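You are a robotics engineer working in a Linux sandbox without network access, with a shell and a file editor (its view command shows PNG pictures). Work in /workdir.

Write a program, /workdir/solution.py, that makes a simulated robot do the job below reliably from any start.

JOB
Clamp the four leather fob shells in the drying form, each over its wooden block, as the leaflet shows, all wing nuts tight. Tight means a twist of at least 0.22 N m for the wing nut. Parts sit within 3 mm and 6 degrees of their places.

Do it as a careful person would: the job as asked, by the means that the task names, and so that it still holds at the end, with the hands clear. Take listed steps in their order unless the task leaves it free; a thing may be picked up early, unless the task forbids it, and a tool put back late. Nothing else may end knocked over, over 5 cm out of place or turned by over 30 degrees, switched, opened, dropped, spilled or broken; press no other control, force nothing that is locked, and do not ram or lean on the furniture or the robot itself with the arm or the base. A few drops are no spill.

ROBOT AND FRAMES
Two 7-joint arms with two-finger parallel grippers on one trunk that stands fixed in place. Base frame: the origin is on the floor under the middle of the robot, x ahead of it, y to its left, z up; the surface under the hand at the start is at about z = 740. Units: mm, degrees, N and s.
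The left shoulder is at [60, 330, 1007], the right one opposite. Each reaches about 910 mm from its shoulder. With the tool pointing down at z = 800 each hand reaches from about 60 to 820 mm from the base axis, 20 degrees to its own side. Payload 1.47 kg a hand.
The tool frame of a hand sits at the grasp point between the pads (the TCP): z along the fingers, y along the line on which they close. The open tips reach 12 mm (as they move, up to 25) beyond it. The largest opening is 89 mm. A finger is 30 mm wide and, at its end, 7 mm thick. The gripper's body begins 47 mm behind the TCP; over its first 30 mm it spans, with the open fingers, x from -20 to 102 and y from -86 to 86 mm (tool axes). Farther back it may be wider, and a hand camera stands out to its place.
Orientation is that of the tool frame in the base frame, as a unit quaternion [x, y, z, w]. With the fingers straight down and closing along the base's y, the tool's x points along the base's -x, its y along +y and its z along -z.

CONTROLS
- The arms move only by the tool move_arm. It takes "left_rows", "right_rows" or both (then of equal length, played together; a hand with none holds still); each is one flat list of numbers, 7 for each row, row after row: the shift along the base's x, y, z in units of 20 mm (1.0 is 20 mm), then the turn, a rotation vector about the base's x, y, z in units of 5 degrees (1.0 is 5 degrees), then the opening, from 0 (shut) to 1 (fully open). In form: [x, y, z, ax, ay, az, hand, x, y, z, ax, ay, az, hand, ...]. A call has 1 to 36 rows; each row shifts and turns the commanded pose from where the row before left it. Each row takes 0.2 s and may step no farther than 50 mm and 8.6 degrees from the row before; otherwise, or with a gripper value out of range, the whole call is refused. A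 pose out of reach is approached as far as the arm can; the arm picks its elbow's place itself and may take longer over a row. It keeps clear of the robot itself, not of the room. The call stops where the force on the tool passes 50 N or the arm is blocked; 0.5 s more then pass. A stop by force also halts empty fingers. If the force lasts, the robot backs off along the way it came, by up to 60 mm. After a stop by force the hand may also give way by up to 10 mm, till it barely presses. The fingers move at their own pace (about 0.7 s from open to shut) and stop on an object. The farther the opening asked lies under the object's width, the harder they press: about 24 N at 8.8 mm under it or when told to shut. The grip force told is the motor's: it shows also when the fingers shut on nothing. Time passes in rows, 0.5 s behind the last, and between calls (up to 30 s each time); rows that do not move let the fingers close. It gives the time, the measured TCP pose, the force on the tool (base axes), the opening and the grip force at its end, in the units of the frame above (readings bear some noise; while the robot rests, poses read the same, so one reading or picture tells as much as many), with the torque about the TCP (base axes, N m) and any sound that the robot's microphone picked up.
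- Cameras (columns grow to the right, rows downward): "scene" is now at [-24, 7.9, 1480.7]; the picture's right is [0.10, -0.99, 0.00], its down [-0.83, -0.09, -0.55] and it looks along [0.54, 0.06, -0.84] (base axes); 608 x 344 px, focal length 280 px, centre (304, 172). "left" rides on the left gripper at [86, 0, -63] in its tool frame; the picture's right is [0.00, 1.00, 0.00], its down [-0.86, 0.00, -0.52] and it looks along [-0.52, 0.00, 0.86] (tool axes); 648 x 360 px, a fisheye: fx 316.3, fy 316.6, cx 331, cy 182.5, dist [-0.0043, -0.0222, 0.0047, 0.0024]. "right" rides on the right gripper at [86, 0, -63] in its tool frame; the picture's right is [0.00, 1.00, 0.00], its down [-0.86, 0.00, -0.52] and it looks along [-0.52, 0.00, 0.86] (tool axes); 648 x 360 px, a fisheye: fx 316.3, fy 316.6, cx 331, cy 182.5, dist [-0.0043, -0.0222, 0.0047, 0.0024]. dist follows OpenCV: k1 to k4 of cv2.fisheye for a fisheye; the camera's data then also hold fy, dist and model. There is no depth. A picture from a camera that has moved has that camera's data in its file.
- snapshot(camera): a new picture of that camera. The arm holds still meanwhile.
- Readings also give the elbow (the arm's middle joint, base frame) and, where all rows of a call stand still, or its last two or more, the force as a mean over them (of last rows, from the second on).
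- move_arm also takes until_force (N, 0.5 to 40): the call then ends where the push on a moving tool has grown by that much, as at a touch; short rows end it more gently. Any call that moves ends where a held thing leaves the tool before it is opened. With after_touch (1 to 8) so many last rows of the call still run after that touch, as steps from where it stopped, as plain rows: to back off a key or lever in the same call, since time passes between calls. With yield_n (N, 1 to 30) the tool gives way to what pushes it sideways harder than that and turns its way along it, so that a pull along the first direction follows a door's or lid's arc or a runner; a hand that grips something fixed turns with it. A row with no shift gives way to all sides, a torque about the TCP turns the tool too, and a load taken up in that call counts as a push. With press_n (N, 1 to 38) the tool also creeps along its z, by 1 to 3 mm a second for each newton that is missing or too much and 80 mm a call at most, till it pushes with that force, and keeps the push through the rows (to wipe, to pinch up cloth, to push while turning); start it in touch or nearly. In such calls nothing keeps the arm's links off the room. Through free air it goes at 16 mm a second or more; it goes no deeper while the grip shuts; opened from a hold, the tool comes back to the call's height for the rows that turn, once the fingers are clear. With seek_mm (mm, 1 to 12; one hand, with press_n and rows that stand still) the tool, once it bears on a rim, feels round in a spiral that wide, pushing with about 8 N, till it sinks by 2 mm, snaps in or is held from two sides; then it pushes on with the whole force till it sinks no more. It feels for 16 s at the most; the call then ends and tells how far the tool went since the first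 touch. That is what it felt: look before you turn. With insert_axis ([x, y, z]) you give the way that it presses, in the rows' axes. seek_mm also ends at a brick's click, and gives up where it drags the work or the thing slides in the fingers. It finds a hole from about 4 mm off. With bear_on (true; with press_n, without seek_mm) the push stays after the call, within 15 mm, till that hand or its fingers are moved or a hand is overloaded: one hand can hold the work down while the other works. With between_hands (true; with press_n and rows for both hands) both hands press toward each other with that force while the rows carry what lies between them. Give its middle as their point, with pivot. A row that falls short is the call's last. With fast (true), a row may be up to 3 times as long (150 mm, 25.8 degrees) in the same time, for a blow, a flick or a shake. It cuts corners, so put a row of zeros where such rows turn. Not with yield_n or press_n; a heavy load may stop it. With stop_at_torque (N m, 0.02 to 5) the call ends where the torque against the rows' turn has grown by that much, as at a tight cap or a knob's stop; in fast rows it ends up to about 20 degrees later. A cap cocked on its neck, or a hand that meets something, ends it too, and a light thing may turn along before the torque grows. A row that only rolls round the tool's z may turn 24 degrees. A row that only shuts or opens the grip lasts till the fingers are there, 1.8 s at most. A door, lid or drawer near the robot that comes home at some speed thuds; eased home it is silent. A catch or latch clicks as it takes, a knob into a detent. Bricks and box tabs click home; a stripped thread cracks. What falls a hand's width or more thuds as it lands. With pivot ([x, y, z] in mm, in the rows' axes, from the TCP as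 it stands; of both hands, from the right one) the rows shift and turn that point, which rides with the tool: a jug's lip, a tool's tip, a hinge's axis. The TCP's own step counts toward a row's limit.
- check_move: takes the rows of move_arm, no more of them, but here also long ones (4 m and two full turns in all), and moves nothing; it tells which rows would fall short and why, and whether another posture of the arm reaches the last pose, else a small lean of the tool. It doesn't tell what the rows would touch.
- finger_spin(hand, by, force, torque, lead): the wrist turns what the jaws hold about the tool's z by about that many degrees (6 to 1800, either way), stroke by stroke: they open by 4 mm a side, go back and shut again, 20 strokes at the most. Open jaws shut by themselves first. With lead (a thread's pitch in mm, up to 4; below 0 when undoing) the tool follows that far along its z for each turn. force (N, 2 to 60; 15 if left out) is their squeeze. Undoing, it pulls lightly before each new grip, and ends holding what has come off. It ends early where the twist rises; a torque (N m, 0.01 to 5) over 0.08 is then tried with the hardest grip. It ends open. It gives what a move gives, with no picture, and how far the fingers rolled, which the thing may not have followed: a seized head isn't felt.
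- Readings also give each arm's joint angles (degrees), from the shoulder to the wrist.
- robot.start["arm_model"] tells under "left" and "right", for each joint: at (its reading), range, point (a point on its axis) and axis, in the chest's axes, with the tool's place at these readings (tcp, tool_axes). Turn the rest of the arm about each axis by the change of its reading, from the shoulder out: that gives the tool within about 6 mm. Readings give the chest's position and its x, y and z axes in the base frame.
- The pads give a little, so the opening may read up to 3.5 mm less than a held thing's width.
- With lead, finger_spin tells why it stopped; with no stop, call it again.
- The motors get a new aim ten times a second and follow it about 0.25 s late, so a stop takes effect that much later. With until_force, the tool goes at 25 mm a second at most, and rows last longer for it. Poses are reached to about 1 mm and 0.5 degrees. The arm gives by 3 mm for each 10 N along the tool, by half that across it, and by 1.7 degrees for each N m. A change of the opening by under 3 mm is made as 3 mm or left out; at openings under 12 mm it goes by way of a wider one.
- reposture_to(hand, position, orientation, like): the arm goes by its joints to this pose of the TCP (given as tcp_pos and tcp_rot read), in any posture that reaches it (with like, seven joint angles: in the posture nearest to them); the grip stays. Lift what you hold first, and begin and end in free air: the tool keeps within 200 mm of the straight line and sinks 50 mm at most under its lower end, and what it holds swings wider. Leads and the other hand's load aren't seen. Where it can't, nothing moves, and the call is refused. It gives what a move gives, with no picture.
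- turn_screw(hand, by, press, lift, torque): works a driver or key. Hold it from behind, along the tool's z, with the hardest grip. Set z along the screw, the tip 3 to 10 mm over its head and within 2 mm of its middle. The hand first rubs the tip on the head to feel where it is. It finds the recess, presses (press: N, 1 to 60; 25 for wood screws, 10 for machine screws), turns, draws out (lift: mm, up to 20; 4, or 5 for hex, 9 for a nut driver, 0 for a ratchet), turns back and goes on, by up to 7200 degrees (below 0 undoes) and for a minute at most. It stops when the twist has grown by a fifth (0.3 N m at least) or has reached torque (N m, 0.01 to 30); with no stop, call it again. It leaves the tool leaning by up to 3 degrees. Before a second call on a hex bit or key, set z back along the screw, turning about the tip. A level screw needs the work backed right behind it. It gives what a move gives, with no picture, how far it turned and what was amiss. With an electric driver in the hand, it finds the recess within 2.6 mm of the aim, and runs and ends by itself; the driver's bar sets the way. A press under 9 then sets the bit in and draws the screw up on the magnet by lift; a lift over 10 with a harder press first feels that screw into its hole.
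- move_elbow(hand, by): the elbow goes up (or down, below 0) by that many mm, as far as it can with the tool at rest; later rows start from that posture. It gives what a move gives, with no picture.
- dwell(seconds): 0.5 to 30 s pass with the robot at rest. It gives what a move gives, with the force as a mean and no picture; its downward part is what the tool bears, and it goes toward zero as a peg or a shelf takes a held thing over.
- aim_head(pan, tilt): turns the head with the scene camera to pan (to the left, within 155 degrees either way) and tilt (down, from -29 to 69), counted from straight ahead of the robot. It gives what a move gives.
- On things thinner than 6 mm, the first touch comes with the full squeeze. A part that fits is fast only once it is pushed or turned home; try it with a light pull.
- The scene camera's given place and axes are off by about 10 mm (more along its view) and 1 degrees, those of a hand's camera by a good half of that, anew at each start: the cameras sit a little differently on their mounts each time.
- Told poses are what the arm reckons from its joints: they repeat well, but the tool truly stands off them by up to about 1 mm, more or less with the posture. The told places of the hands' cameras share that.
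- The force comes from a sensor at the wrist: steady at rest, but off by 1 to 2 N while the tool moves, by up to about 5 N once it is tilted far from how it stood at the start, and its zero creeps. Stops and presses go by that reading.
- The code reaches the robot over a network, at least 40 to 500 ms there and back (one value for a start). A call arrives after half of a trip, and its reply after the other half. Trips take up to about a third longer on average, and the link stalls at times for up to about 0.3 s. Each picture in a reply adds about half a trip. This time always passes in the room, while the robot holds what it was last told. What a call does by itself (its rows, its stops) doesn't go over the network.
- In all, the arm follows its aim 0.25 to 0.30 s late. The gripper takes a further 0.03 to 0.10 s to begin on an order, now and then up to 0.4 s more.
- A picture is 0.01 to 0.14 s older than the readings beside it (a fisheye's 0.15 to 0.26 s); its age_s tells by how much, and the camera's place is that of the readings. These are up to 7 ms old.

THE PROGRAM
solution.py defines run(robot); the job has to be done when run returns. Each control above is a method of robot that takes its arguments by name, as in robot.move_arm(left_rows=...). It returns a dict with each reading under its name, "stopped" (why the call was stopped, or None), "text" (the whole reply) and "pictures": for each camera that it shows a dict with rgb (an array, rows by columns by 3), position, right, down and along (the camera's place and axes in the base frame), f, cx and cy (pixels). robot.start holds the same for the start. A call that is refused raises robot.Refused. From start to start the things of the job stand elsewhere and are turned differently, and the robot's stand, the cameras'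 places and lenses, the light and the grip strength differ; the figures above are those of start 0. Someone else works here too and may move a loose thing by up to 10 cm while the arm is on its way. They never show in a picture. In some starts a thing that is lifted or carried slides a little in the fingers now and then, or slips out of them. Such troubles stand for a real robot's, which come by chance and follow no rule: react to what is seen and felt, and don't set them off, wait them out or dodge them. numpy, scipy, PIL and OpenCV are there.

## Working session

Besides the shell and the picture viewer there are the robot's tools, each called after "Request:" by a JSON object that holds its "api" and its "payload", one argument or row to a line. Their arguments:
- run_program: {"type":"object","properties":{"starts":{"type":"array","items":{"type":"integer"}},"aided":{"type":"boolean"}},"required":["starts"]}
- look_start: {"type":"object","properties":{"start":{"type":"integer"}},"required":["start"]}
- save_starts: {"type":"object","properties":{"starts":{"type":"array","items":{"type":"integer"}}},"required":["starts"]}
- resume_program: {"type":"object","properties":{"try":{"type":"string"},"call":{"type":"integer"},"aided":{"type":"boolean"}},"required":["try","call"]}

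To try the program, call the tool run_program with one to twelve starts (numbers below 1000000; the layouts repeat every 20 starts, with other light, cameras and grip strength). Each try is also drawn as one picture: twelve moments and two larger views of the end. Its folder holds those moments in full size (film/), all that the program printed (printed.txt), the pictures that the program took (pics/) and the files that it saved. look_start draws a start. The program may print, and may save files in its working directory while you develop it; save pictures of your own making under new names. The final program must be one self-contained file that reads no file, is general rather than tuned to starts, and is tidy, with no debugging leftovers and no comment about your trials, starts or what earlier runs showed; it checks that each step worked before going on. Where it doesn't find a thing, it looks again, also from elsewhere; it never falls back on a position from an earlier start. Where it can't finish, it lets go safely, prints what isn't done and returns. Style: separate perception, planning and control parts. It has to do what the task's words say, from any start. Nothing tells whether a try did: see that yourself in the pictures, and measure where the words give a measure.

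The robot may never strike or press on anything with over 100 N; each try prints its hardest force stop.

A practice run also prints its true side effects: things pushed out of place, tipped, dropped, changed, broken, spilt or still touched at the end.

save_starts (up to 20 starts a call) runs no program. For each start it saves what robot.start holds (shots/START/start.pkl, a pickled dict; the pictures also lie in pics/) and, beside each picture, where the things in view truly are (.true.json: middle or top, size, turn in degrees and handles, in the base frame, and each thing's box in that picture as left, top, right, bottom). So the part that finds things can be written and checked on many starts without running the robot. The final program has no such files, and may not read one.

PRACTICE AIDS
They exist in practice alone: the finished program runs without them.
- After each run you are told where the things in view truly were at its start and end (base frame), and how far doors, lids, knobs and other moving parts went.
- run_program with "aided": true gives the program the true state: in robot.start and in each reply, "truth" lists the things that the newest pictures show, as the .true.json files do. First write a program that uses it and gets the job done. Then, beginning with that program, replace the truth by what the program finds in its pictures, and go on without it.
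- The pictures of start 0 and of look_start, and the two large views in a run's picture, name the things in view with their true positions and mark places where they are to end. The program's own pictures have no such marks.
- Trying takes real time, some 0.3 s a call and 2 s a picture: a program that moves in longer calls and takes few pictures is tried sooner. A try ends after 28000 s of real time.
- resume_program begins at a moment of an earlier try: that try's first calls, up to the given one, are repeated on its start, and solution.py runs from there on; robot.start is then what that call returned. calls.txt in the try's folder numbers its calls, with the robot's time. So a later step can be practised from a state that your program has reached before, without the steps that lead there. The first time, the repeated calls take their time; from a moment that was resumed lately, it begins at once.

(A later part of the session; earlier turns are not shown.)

View /workdir/v/a.png

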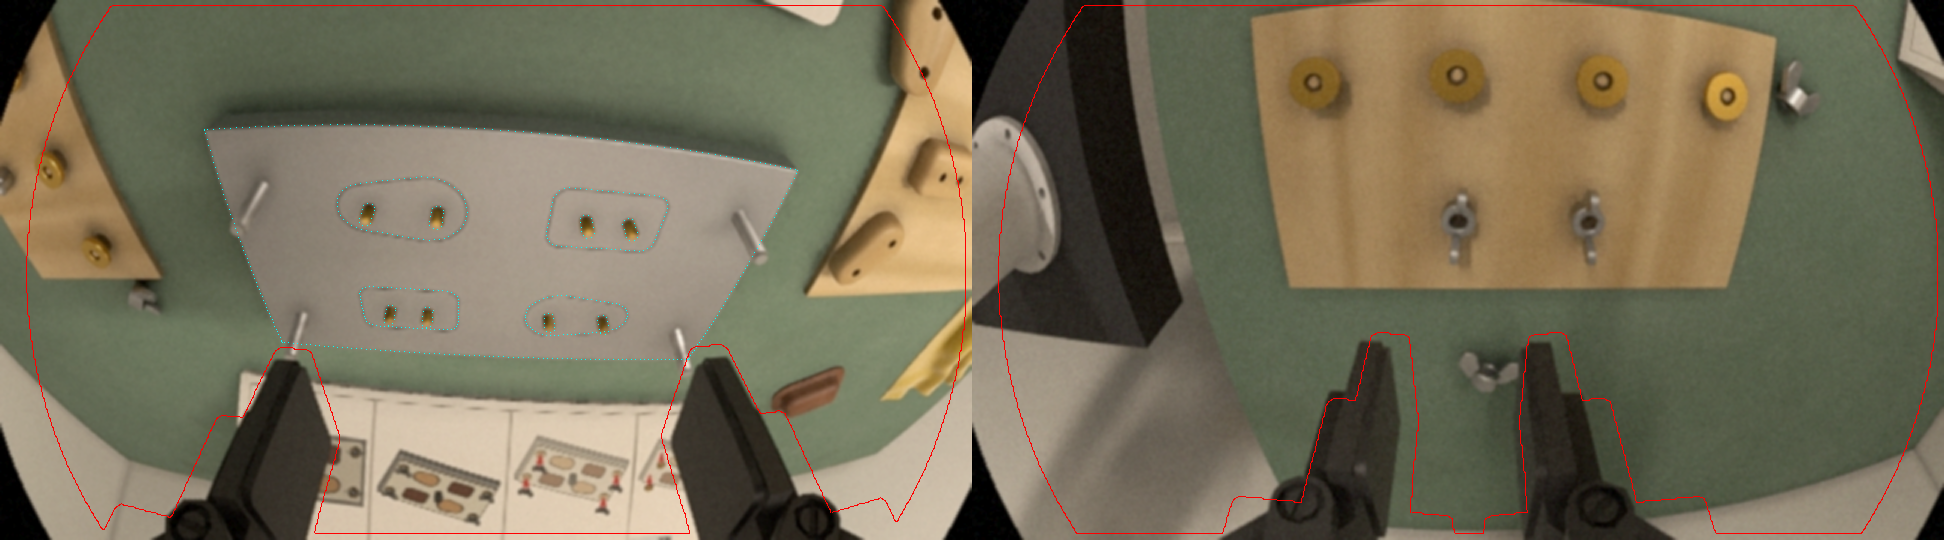

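```bash
cd /workdir; ls; ls src runs; wc -l src/*; cat src/a_geometry.py src/b_shapes.py
```

```text
build.py
core_dev.py
dev.py
e1.py
e2.py
e3.py
explore_lib.py
kin_test.py
lib.py
mont.py
par0.pkl
pics
runs
shots
solution.py
src
start0
t1.py
t10.py
t2.py
t3.py
t4.py
t5.py
t6.py
t7.py
t8.py
t9.py
v
runs:
002_start0
003_start0
004_start4

src:
a_geometry.py
b_shapes.py
c_perception.py
  102 src/a_geometry.py
  177 src/b_shapes.py
  299 src/c_perception.py
  578 total
"""Clamp four leather fob shells in the drying form.

The leaflet's order: blocks on their pins, shells over the blocks, clamp frame, washers, wing nuts.
Parts of this file: geometry, shapes, perception, planning, control, the job.
Units are mm, degrees and N. A pose is a 4 x 4 matrix in the base frame unless said otherwise.
"""
import itertools

import cv2
import numpy as np
from scipy.spatial.transform import Rotation

# ======================================================================================
# Geometry
# ======================================================================================

X, Y, Z = np.eye(3)


def turn(axis, degrees):
    return Rotation.from_rotvec(np.radians(degrees) * np.asarray(axis, float)).as_matrix()


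def from_rotvec(degrees):
    return cv2.Rodrigues(np.radians(np.asarray(degrees, float)))[0]


def to_rotvec(rotation):
    return np.degrees(Rotation.from_matrix(rotation).as_rotvec())


def pose(place=(0, 0, 0), rotation=None):
    result = np.eye(4)
    result[:3, 3] = place
    if rotation is not None:
        result[:3, :3] = rotation
    return result


def level_pose(x, y, z, yaw=0.0):
    return pose((x, y, z), turn(Z, yaw))


def inverse(T):
    return pose(-T[:3, :3].T @ T[:3, 3], T[:3, :3].T)


def carry(T, points):
    return np.asarray(points, float) @ T[:3, :3].T + T[:3, 3]


def shifted(T, shift):
    return pose(T[:3, 3] + shift, T[:3, :3])


def nudged(T, step):
    """T shifted by step[:3] and turned about its origin by step[3:], both along the outer axes."""
    return pose(T[:3, 3] + step[:3], from_rotvec(step[3:6]) @ T[:3, :3])


def difference(to, start):
    """The step that takes start to `to`, as nudged() reads it."""
    return np.r_[to[:3, 3] - start[:3, 3], to_rotvec(to[:3, :3] @ start[:3, :3].T)]


def norm(vector):
    return float(np.linalg.norm(vector))


def unit(vectors):
    return vectors / (np.linalg.norm(vectors, axis=-1, keepdims=True) + 1e-12)


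def wrap(degrees):
    return (degrees + 180.0) % 360.0 - 180.0


def azimuth(vector):
    return float(np.degrees(np.arctan2(vector[1], vector[0])))


def heading_vector(degrees):
    return turn(Z, degrees)[:, 0]


def angle_between(a, b):
    return float(np.degrees(np.arccos(np.clip(unit(a) @ unit(b), -1, 1))))


def tilt(T):
    return angle_between(T[:3, 2], Z)


def swing(a, b):
    """The smallest rotation that takes direction a to direction b."""
    return turn(unit(np.cross(a, b)), angle_between(a, b))


def apart(A, B):
    """Level distance between two poses."""
    return norm(A[:2, 3] - B[:2, 3])

# ======================================================================================
# Shapes: what the parts look like and where they belong
# ======================================================================================

# Kinds of edge: a body's outline, a dark hole, the rim of a bright face, an engraved line.
OUTLINE, HOLE, RIM, LINE = range(4)


def outline(circles, grow=0.0, step=2.5):
    """Points and outward normals round the convex hull of circles (x, y, r), given anticlockwise."""
    circles = np.array(circles, float)
    sides = [0.0]
    if len(circles) > 1:
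        runs = np.roll(circles, -1, 0) - circles
        sides = np.arctan2(runs[:, 1], runs[:, 0]) - np.arccos(-runs[:, 2] / np.hypot(runs[:, 0], runs[:, 1]))
    points, normals = [], []
    for i, (x, y, r) in enumerate(circles):
        sweep = (sides[i] - sides[i - 1]) % (2 * np.pi) or 2 * np.pi
        count = int(max(sweep * r / step, sweep * 3) + 1)
        angles = sides[i - 1] + sweep * (np.arange(count) + 0.5) / count
        normals.append(np.c_[np.cos(angles), np.sin(angles)])
        points.append((x, y) + (r + grow) * normals[-1])
        if len(circles) > 1:
            side = np.array([np.cos(sides[i]), np.sin(sides[i])])
            ends = [c[:2] + (c[2] + grow) * side for c in (circles[i], circles[(i + 1) % len(circles)])]
            count = int(norm(ends[1] - ends[0]) / step + 1)
            points.append(np.linspace(*ends, 2 * count + 1)[1::2])
            normals.append(np.tile(side, (count, 1)))
    return np.vstack(points), np.vstack(normals)


def oblong(length, width, radius):
    corners = ((1, 1), (-1, 1), (-1, -1), (1, -1))
    return [(i * (length / 2 - radius), j * (width / 2 - radius), radius) for i, j in corners]


def disc(radius, x=0.0, y=0.0):
    return [(x, y, radius)]


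def placed(circles, T):
    return [(*carry(T, (x, y, 0))[:2], r) for x, y, r in circles]


def at_height(points, z):
    return np.c_[points, np.full(len(points), z)]


def solid(circles, profile):
    """A convex body as a stack of outlines; the profile lists (height, growth)."""
    return np.vstack([at_height(outline(circles, grow)[0], z) for z, grow in profile])


def box(xs, ys, zs):
    return np.array(list(itertools.product(xs, ys, zs)), float)


def domed(bottom, top, fillet, grow=0.0):
    angles = np.radians([0, 20, 40, 60, 75, 90])
    return [(bottom, grow)] + [(top - fillet * (1 - np.sin(a)), grow - fillet * (1 - np.cos(a))) for a in angles]


def mark(circles, z, style, grow=0.0, face=1, cut_out=False, step=2.5):
    """An edge on a level face, as rows of point, normal, the side it is seen from, and style."""
    points, normals = outline(circles, grow, step)
    normals = at_height(-normals if cut_out else normals, 0)
    return np.c_[at_height(points, z), normals, np.full(len(points), face), np.full(len(points), style)]


class Shape:
    """Convex bodies and edges on their faces. Only the `drawn` bodies show their outlines."""

    def __init__(self, name, bodies, marks=(), drawn=None, period=360, colour=None):
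        self.name, self.bodies, self.period, self.colour = name, bodies, period, colour
        self.drawn = bodies if drawn is None else drawn
        self.marks = np.vstack(marks) if marks else np.zeros((0, 8))
        self.points = np.vstack(bodies)
        self.middle = (self.points.min(0) + self.points.max(0)) / 2
        self.height = self.points[:, 2].max()
        self.radius = np.linalg.norm(self.points[:, :2], axis=1).max()

    def bottom(self, T):
        return carry(T, self.points)[:, 2].min()

    def centre(self, T):
        return carry(T, self.middle)

    def twins(self, T):
        """The poses in which the shape looks just as it does at T."""
        return [T @ level_pose(0, 0, 0, yaw) for yaw in np.arange(0, 360, self.period)]


# Colours are (log red / green, log green / blue), counted from the colour of the mat.
MAT, GREY, WOOD, TAN, BROWN, BRASS = np.array(
    [(0, 0), (0.19, -0.14), (0.37, 0.21), (0.38, 0.14), (0.54, 0.10), (0.43, 0.62)])

SQUARE = oblong(52, 33, 7)
OVAL = [(-10.3, 0, 17.4), (16.4, 0, 13.0)]
PIN_OFFSET = {"square": 10.0, "oval": 15.0}
FOOTPRINT = {"square": SQUARE, "oval": OVAL}

# The origin of the base is in the middle of its top face, that of every other shape in its underside.
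BASE_THICKNESS, FLANGE, FRAME_THICKNESS, WASHER_THICKNESS = 16.0, 2.0, 10.0, 4.0
PIN_HEIGHT, STUD_HEIGHT, KNOB_HEIGHT, BLOCK_HEIGHT, SHELL_HEIGHT = 10.0, 29.0, 28.0, 14.0, 17.0
HUB_RADIUS, HUB_HEIGHT, WING_SPAN, WING_TIP_HEIGHT, THREAD_PITCH = 8.3, 11.0, 38.0, 16.0, 1.25
SEATS = [("oval", level_pose(44.4, -34, 0)), ("square", level_pose(45, 34, 0)),
         ("oval", level_pose(-44.4, 34, 0, 180)), ("square", level_pose(-45, -34, 0))]
STUDS = [(108, 45), (-108, -45), (108, -45), (-108, 45)]


def block_shape(form):
    holes = [mark(disc(3.1, x), z, HOLE, face=face, step=1.0)
             for x in (-PIN_OFFSET[form], PIN_OFFSET[form]) for z, face in ((BLOCK_HEIGHT, 1), (0, -1))]
    return Shape(form + " block", [solid(FOOTPRINT[form], domed(0, BLOCK_HEIGHT, 5.3))], holes,
                 period=180 if form == "square" else 360, colour=WOOD)


def shell_shape(form):
    bodies = [solid(FOOTPRINT[form], [(0, 13.1), (FLANGE, 13.1)]),
              solid(FOOTPRINT[form], domed(FLANGE, SHELL_HEIGHT, 8.0, 3.0))]
    return Shape(form + " shell", bodies, period=180 if form == "square" else 360,
                 colour=BROWN if form == "square" else TAN)


def stud_body(x, y, foot=0.0):
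    return solid(disc(3.9, x, y), [(foot, 0), (STUD_HEIGHT - 1, 0), (STUD_HEIGHT, -0.9)])


def base_shape():
    plate = oblong(260, 150, 0.3)
    pins = [solid(placed(disc(2.6, x), seat), domed(0, PIN_HEIGHT, 1.5))
            for form, seat in SEATS for x in (-PIN_OFFSET[form], PIN_OFFSET[form])]
    marks = [mark(plate, 0, RIM, step=3.0)] + [mark(placed(FOOTPRINT[form], seat), 0, LINE) for form, seat in SEATS]
    bodies = [solid(plate, [(-BASE_THICKNESS, 0), (0, 0)])] + pins + [stud_body(x, y) for x, y in STUDS]
    return Shape("base", bodies, marks, drawn=pins, period=180, colour=GREY)


def frame_shape():
    plate, top = oblong(250, 135, 7.7), FRAME_THICKNESS
    knob = solid(disc(10.5), [(top, -2), (top + 13, 0), (top + KNOB_HEIGHT, 0)])
    marks = [mark(plate, top, RIM, step=3.0)]
    marks += [mark(placed(FOOTPRINT[form], seat), top, RIM, grow=4.6, cut_out=True) for form, seat in SEATS]
    marks += [mark(disc(4.6, x, y), top, RIM, cut_out=True) for x, y in STUDS]
    return Shape("frame", [solid(plate, [(0, 0), (top, 0)]), knob], marks, drawn=[], period=180, colour=GREY)


def nut_shape():
    wing = np.array([(7, 3.2), (10.6, 3.2), (17.3, 9.8), (19, 13), (19, 19.4), (16.6, 22), (12.4, 22),
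                     (10.4, 20.5), (6.4, 11.5)])
    wings = [np.vstack([np.c_[side * wing[:, 0], np.full(len(wing), y), wing[:, 1]] for y in (-1.7, 1.7)])
             for side in (-1, 1)]
    hub = solid(disc(HUB_RADIUS), [(0, 0), (HUB_HEIGHT, -0.2)])
    holes = [mark(disc(4.3), z, HOLE, face=face, step=1.0) for z, face in ((HUB_HEIGHT - 0.5, 1), (0, -1))]
    return Shape("wing nut", [hub] + wings, holes, period=180, colour=GREY)


BLOCK = {form: block_shape(form) for form in FOOTPRINT}
SHELL = {form: shell_shape(form) for form in FOOTPRINT}
BASE, FRAME, NUT = base_shape(), frame_shape(), nut_shape()
WASHER = Shape("washer", [solid(disc(12.1), [(0, -0.4), (0.5, 0), (3.5, 0), (WASHER_THICKNESS, -0.4)])],
               [mark(disc(4.5), z, HOLE, face=face, step=1.0) for z, face in ((WASHER_THICKNESS, 1), (0, -1))],
               period=30, colour=BRASS)


def fingertip(gap):
    """How far the tips reach beyond the TCP: the fingers swing on arms."""
    return float(np.interp(gap, (0, 18, 27, 40, 53, 71, 89), (24.4, 25.2, 25.0, 24.1, 22.5, 18.3, 12.3)))


def finger_bodies(gap):
    """The two fingers in the tool frame."""
    tip, half = fingertip(gap), gap / 2
    finger = [box((-15, 15), (half, half + 7), (tip - 24, tip)),
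              box((-15, 15), (half, half + 13), (tip - 52, tip - 22)),
              box((-18, 18), (max(half - 12, 0), half + 24), (-50, tip - 50))]
    return finger + [body * (1, -1, 1) for body in finger]
```

```bash
cd /workdir; cat src/c_perception.py; cat lib.py build.py explore_lib.py
```

```text
# ======================================================================================
# Perception: shapes are found by colour, then laid onto the edges in the pictures
# ======================================================================================

CAMERA_MOUNT = pose((86.1, 0, -63), turn(Y, -31.15) @ turn(Z, 90))
FLAT = (20, 20, 5, 1, 1, 30)  # Spreads of a guessed pose: x, y, z in mm, turns about them in degrees.
LOOSE = (20, 20, 6, 12, 12, 30)


def blur(image, sigma):
    return cv2.GaussianBlur(image, (0, 0), sigma)


def sample(image, pixels):
    pixels = pixels.astype(np.float32)
    return cv2.remap(image, pixels[..., 0], pixels[..., 1], cv2.INTER_LINEAR, borderMode=cv2.BORDER_REPLICATE)


def fill_hull(image, pixels, value):
    cv2.fillConvexPoly(image, cv2.convexHull(np.round(pixels).astype(np.int32)), value)


def round_kernel(size):
    return cv2.getStructuringElement(cv2.MORPH_ELLIPSE, (size, size))


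class Grid:
    """A level map whose columns run along x and whose rows run along y."""

    def __init__(self, low, high, cell):
        self.low, self.cell = np.array(low[:2], float), cell
        self.columns, self.rows = ((np.array(high[:2]) - self.low) / cell + 1).astype(int)

    def pixels(self, points):
        return (np.asarray(points)[..., :2] - self.low) / self.cell

    def places(self, pixels):
        return np.asarray(pixels) * self.cell + self.low

    def all_places(self, z):
        places = self.places(np.dstack(np.meshgrid(np.arange(self.columns), np.arange(self.rows))))
        return np.dstack([places, np.full(places.shape[:2], z)])


class Optics:
    """What is learnt about one camera: how it sits on its mount, and how it shows the mat."""

    def __init__(self):
        self.correction = np.eye(4)
        self.mat_samples = []

    def mat_colour(self, tones):
        """The mat's colour as this camera shows it, over all its pictures that have much mat in them."""
        brightness, red, yellow = tones.reshape(-1, 3)[::7].T
        green = (yellow - red > 0.2) & (red < -0.03) & (brightness > np.log(40))
        if green.mean() > 0.12:
            self.mat_samples.append((np.median(red[green]), np.median(yellow[green])))
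        return np.median(self.mat_samples, axis=0) if self.mat_samples else np.array([-0.13, 0.24])


class View:
    """One picture with its camera. The gap of the fingers is given for a hand's camera."""

    def __init__(self, picture, optics, gap=None):
        axes = np.column_stack([picture["right"], picture["down"], picture["along"]])
        self.told = pose(picture["position"], Rotation.from_matrix(axes).as_matrix())
        self.tool = self.told @ inverse(CAMERA_MOUNT)
        self.optics, self.gap = optics, gap
        self.focal = np.array([picture["f"], picture.get("fy", picture["f"])])
        self.centre = np.array([picture["cx"], picture["cy"]])
        self.fisheye = picture["dist"] if picture.get("model") == "fisheye" else None
        self.rgb = blur(picture["rgb"].astype(np.float32), 0.7)
        self.size = np.array(self.rgb.shape[1::-1])
        logs = np.log(blur(self.rgb, 0.7) + 4)
        self.tones = np.dstack([logs[..., 1], logs[..., 0] - logs[..., 1], logs[..., 1] - logs[..., 2]])
        self.tones[..., 1:] -= optics.mat_colour(self.tones)
        self.edge_maps = None

    @property
    def camera(self):
        return self.told @ self.optics.correction

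    @property
    def eye(self):
        return self.camera[:3, 3]

    def project(self, points, camera=None):
        camera = self.camera if camera is None else camera
        seen = (np.asarray(points) - camera[:3, 3]) @ camera[:3, :3]
        if self.fisheye is None:
            return seen[..., :2] / np.maximum(seen[..., 2:], 1) * self.focal + self.centre
        radius = np.linalg.norm(seen[..., :2], axis=-1, keepdims=True) + 1e-9
        angle = np.arctan2(radius, seen[..., 2:])
        bent = angle * np.polyval(np.r_[self.fisheye[::-1], 1], np.minimum(angle, 1.4) ** 2)
        return seen[..., :2] * bent / radius * self.focal + self.centre

    def on_level(self, pixels, z):
        """Where the lines of sight through these pixels meet the level z."""
        plane = (np.asarray(pixels, float) - self.centre) / self.focal
        bent = np.linalg.norm(plane, axis=-1, keepdims=True) + 1e-9
        angle = np.arctan(bent)
        if self.fisheye is not None:
            for _ in range(8):
                angle = bent / np.polyval(np.r_[self.fisheye[::-1], 1], angle ** 2)
        rays = np.concatenate([plane * np.sin(angle) / bent, np.cos(angle)], -1) @ self.camera[:3, :3].T
        return self.eye + rays * (z - self.eye[2]) / np.minimum(rays[..., 2:], -1e-3)

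    def hidden(self, covers=()):
        """Mask of what the picture's border, the fingers and the covers (shape, pose) hide."""
        mask = np.ones(self.size[::-1], np.uint8)
        mask[1:-1, 1:-1] = 0
        bodies = [carry(T, body) for shape, T in covers for body in shape.bodies]
        if self.gap is not None:
            bodies += [carry(self.tool, body) for body in finger_bodies(self.gap)]
            columns, rows = np.meshgrid(np.arange(self.size[0]), np.arange(self.size[1]))
            mask[np.hypot(columns - self.centre[0], rows - self.centre[1]) > self.focal[0]] = 1
        for body in bodies:
            fill_hull(mask, self.project(body), 1)
        return cv2.dilate(mask, round_kernel(7)).astype(np.float32)

    def from_above(self, grid, z, covers=()):
        """The tones of the level z on a grid, and where they are known."""
        pixels = self.project(grid.all_places(z))
        return sample(self.tones, pixels), sample(self.hidden(covers), pixels) < 0.5

    def oriented_edges(self):
        """How much edge there is near each pixel across each of eight directions, from 0 to 1."""
        if self.edge_maps is None:
            scaled = self.tones * np.float32((1, 2, 1.5))
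            dx, dy = (cv2.Sobel(scaled, -1, i, 1 - i) / 8 for i in (1, 0))
            across = [np.linalg.norm(dx * np.cos(a) + dy * np.sin(a), axis=2) for a in np.arange(8) * np.pi / 8]
            self.edge_maps = np.array([
                blur(cv2.dilate(np.tanh(np.maximum(across[k] - across[(k + 4) % 8], 0) / 0.05).astype(np.float32),
                                round_kernel(3)), 0.8) for k in range(8)])
        return self.edge_maps


def edge_normals(corners):
    sides = np.roll(corners, -1, 0) - corners
    return unit(np.c_[sides[:, 1], -sides[:, 0]])


def contour(shape, T, view, step=3.0):
    """The shape's edges as the view would show them: points of the shape, normals in the picture, styles."""
    hulls = []
    for body in shape.drawn:
        pixels = view.project(carry(T, body))
        order = cv2.convexHull(pixels.astype(np.float32), returnPoints=False)[:, 0]
        hulls.append((body[order], pixels[order]))
    rows = []
    for points, corners in hulls:
        lengths = np.linalg.norm(np.roll(corners, -1, 0) - corners, axis=1)
        run = np.r_[0, np.cumsum(lengths)]
        along = np.arange(step / 2, run[-1], step)
        side = np.searchsorted(run, along) - 1
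        share = ((along - run[side]) / lengths[side])[:, None]
        between = points[side] + share * (np.roll(points, -1, 0) - points)[side]
        pixels = corners[side] + share * (np.roll(corners, -1, 0) - corners)[side]
        outside = np.ones(len(side), bool)
        for _, other in hulls:
            if other is not corners:
                normals = edge_normals(other)
                outside &= (pixels @ normals.T - (other * normals).sum(1)).max(1) > 1
        rows.append(np.c_[between, edge_normals(corners)[side], np.full(len(side), OUTLINE)][outside])
    marks = shape.marks[unit(view.eye - carry(T, shape.marks[:, :3])) @ T[:3, 2] * shape.marks[:, 6] > 0.3]
    places, outward = carry(T, marks[:, :3]), marks[:, 3:6] @ T[:3, :3].T
    tangents = view.project(places + 0.1 * np.cross(T[:3, 2], outward)) - view.project(places)
    rows.append(np.c_[marks[:, :3], unit(np.c_[-tangents[:, 1], tangents[:, 0]]) * marks[:, 6:7], marks[:, 7]])
    rows = np.vstack(rows)
    return rows[:, :3], rows[:, 3:5], rows[:, 5].astype(int)


class Edges:
    """For each visible point of a shape's contour, the best edge of the picture within `reach` pixels."""

    def __init__(self, shape, T, view, hidden, reach):
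        points, normals, styles = contour(shape, T, view)
        pixels = view.project(carry(T, points))
        visible = sample(hidden, pixels[:, None])[:, 0] < 0.5 if len(points) else np.zeros(0, bool)
        self.view, self.total = view, len(points)
        self.points, self.normals, self.styles = points[visible], normals[visible], styles[visible]
        self.found, self.strength = pixels[visible], np.zeros(visible.sum())
        if visible.any():
            self._search(reach)

    def _search(self, reach):
        offsets = np.arange(-reach - 2.5, reach + 2.51, 0.5)
        colours = sample(self.view.rgb, self.found[:, None] + offsets[:, None] * self.normals[:, None])
        colours /= colours.mean(1, keepdims=True) + 12
        change = colours[:, 6:-2] - colours[:, 2:-6]
        brighter = change.mean(2)
        hue = np.hypot(change[..., 0] - change[..., 1], 0.7 * (change[..., 1] - change[..., 2]))
        groove = ((colours[:, 8:] + colours[:, :-8]) / 2 - colours[:, 4:-4]).mean(2)
        response = np.choose(self.styles[:, None], [np.hypot(brighter, 2.5 * hue), brighter, -brighter, 2 * groove])
        offsets = offsets[4:-4]
        peak = (response[:, 1:-1] >= response[:, :-2]) & (response[:, 1:-1] > response[:, 2:])
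        merit = np.where(peak, response[:, 1:-1], 0) * np.exp(-0.5 * (offsets[1:-1] / reach) ** 2)
        best, index = merit.argmax(1) + 1, np.arange(len(merit))
        before, top, after = (response[index, best + k] for k in (-1, 0, 1))
        fine = np.clip((after - before) / (2 * np.maximum(2 * top - before - after, 1e-6)), -1, 1)
        self.found = self.found + (offsets[best] + 0.5 * fine)[:, None] * self.normals
        self.strength = np.where(merit.max(1) > 0, np.clip((top - 0.025) / 0.1, 0, 1), 0)

    def misses(self, T, camera=None):
        return ((self.view.project(carry(T, self.points), camera) - self.found) * self.normals).sum(1)

    def agreement(self, T):
        return np.sqrt(self.strength) * np.exp(-0.5 * (self.misses(T) / 1.0) ** 2)


def robust_step(misses, weights, offset, spread, softness):
    """Gauss-Newton step for misses(step), drawn toward -offset with the given spread."""
    step, probe = np.zeros(len(offset)), 0.02
    start = misses(step)
    slopes = np.column_stack([(misses(probe * axis) - start) / probe for axis in np.eye(len(step))])
    prior = np.diag(1 / np.square(np.asarray(spread, float)))
    for _ in range(6):
        weighted = slopes.T * weights / (1 + ((start + slopes @ step) / softness) ** 2)
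        step = -np.linalg.solve(weighted @ slopes + prior, weighted @ start + prior @ offset)
    return step


class Sighting:
    """A fitted pose. `quality` is the share of the visible contour that lies on edges of the picture."""

    def __init__(self, shape, T, quality=0.0, visible=0.0, holes=1.0):
        self.shape, self.pose, self.quality, self.visible, self.holes = shape, T, quality, visible, holes

    @property
    def centre(self):
        return self.shape.centre(self.pose)


def fit(shape, guess, views, spread, reaches=(6, 4, 2, 2), covers=(), axes=np.eye(3), start=None):
    """Lay the shape onto the views. The spread of the guess is given along `axes`."""
    both_axes = np.kron(np.eye(2), axes)
    hidden = [view.hidden(covers) for view in views]
    T = guess if start is None else start
    for reach in reaches:
        edges = [Edges(shape, T, view, mask, reach) for view, mask in zip(views, hidden)]
        weights = np.concatenate([e.strength * np.where(e.styles == HOLE, 2, 1) for e in edges])
        step = robust_step(lambda s: np.concatenate([e.misses(nudged(T, both_axes @ s)) for e in edges]),
                           weights, both_axes.T @ difference(T, guess), spread, max(reach / 3, 0.7))
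        T = nudged(T, both_axes @ step)
    agreements = [e.agreement(T) for e in edges]
    on_holes = np.concatenate([a[e.styles == HOLE] for a, e in zip(agreements, edges)])
    quality = min((a.mean() for a in agreements if len(a) >= 10), default=0.0)
    visible = max(len(e.points) / max(e.total, 1) for e in edges)
    return Sighting(shape, T, quality, visible, on_holes.mean() if len(on_holes) >= 10 else 1.0)


def slide(shape, guesses, view, reach, covers=()):
    """Slide each guess over the picture by up to `reach` mm. Gives the best level shift of each, best first."""
    maps = view.oriented_edges()
    hidden = view.hidden(covers) > 0.5
    maps = np.where(hidden, np.float32(0.25), maps)
    results = []
    for T in guesses:
        middle = shape.centre(T)
        scale = view.focal[0] / norm(middle - view.eye)
        steps = np.unique(np.round(np.linspace(-reach * scale, reach * scale, 25)).astype(int))
        shifts = np.array(list(itertools.product(steps, steps)))
        points, normals, _ = contour(shape, T, view)
        keep = slice(None, None, len(points) // 150 + 1)
        pixels = np.round(view.project(carry(T, points[keep]))).astype(int)[:, None] + shifts
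        pixels = np.clip(pixels, 0, view.size - 1)
        direction = np.round(np.arctan2(normals[keep, 1], normals[keep, 0]) / (np.pi / 8)).astype(int) % 8
        scores = maps[direction[:, None], pixels[..., 1], pixels[..., 0]].sum(0) / max(len(pixels), 1)
        moved = view.on_level(view.project(middle) + shifts[scores.argmax()], middle[2])
        results.append((scores.max(), shifted(T, moved - middle)))
    return [T for _, T in sorted(results, key=lambda result: -result[0])]


def colour_of(shape, T, view, covers=()):
    """Median colour of the picture within the shape's outline."""
    mask = np.zeros(view.size[::-1], np.uint8)
    for body in shape.bodies:
        fill_hull(mask, view.project(carry(T, body)), 1)
    inside = (cv2.erode(mask, round_kernel(3)) > 0) & (view.hidden(covers) < 0.5)
    return np.median(view.tones[inside][:, 1:], axis=0) if inside.any() else MAT


def calibrate(views, shape, guess):
    """Fit the camera's place on its mount and the level shape's pose to views from several sides."""
    optics, T = views[0].optics, guess
    hidden = [view.hidden() for view in views]
    for reach in (16, 12, 8, 5, 3, 2, 2):
        edges = [Edges(shape, T, view, mask, reach) for view, mask in zip(views, hidden)]

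        def misses(step):
            correction = nudged(optics.correction, step[6:])
            return np.concatenate([e.misses(nudged(T, step[:6]), e.view.told @ correction) for e in edges])

        offset = np.r_[difference(T, guess), difference(optics.correction, np.eye(4))]
        spread = (30, 30, 10, 0.005, 0.005, 10, 5, 5, 5, 0.6, 0.6, 0.6)
        step = robust_step(misses, np.concatenate([e.strength for e in edges]), offset, spread, max(reach / 3, 0.7))
        T, optics.correction = nudged(T, step[:6]), nudged(optics.correction, step[6:])
    return Sighting(shape, T, np.median([e.agreement(T).mean() for e in edges if len(e.points)]), 1.0)

import pickle,json,glob,os,sys,time
for f in sorted(glob.glob('/workdir/src/[a-f]_*.py')): exec(compile(open(f).read(),f,'exec'))
def loadp(f):
    d=pickle.load(open(f,'rb')); return list(d['pictures'].values())[0]
def save(n,im): cv2.imwrite('/workdir/v/'+n+'.png',np.ascontiguousarray(im[...,::-1]) if im.ndim==3 else im)
def draw(view,items,sc=1.5,mask=False,im=None):
    im=np.clip(view.rgb,0,255).astype(np.uint8) if im is None else im
    im=cv2.resize((255*(im/255.)**.8).astype(np.uint8),None,fx=sc,fy=sc,interpolation=cv2.INTER_CUBIC)
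    if mask:
        m=cv2.resize(view.hidden(),None,fx=sc,fy=sc)>.5; im[cv2.Canny(m.astype(np.uint8)*255,50,100)>0]=(255,0,0)
    for sh,T in items:
        P,n,K=contour(sh,T,view); uv=view.project(carry(T,P))
        for u in uv:
            x,y=np.round((u+.5)*sc-.5).astype(int)
            if 0<=x<im.shape[1] and 0<=y<im.shape[0]: im[y,x]=(0,255,255)
    return im
np.set_printoptions(precision=2,suppress=True,linewidth=200)
import sys
open('solution.py','w').write('\n'.join(open(f).read() for f in sys.argv[1:]))
import numpy as np, cv2, pickle
from scipy.spatial.transform import Rotation as Rot
DOWN=np.array([[-1,0,0],[0,1,0],[0,0,-1.]])
def Rz(a): return Rot.from_euler('z',a,degrees=True).as_matrix()
def Ry(a): return Rot.from_euler('y',a,degrees=True).as_matrix()
def Rx(a): return Rot.from_euler('x',a,degrees=True).as_matrix()
class B:
    def __init__(s,robot):
        s.r=robot; s.last=robot.start; s.open={'left':1.,'right':1.}; s.n=0
    def pose(s,h):
        return np.array(s.last[h+'_tcp_pos']),Rot.from_quat(s.last[h+'_tcp_rot']).as_matrix()
    def go(s,h,p=None,R=None,op=None,step=45,**kw):
        p0,R0=s.pose(h)
        p=p0 if p is None else np.array(p,float); R=R0 if R is None else R
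        if op is not None: s.open[h]=op
        rv=np.degrees(Rot.from_matrix(R@R0.T).as_rotvec())
        n=int(max(1,np.ceil(np.linalg.norm(p-p0)/step),np.ceil(np.linalg.norm(rv)/8)))
        row=list((p-p0)/n/20)+list(rv/n/5)+[s.open[h]]
        while n>0:
            k=min(n,36); n-=k
            s.last=s.r.move_arm(**{h+'_rows':[float(x) for x in row]*k},**kw)
        q,Q=s.pose(h)
        print('go',h,p.round(1),'err',(q-p).round(1),np.degrees(Rot.from_matrix(Q@R.T).as_rotvec()).round(1),s.last['stopped'],s.last[h+'_ft_force'],s.last[h+'_finger_gap'],s.last[h+'_joint angles'],list(s.last.get('pictures',{})),s.last['time_s'])
        return s.last
    def snap(s,c,name):
        r=s.r.snapshot(camera=c); p=r['pictures'][c]
        pickle.dump({k:v for k,v in r.items()},open(name+'.pkl','wb'))
        cv2.imwrite(name+'.png',p['rgb'][:,:,::-1]); return r
```

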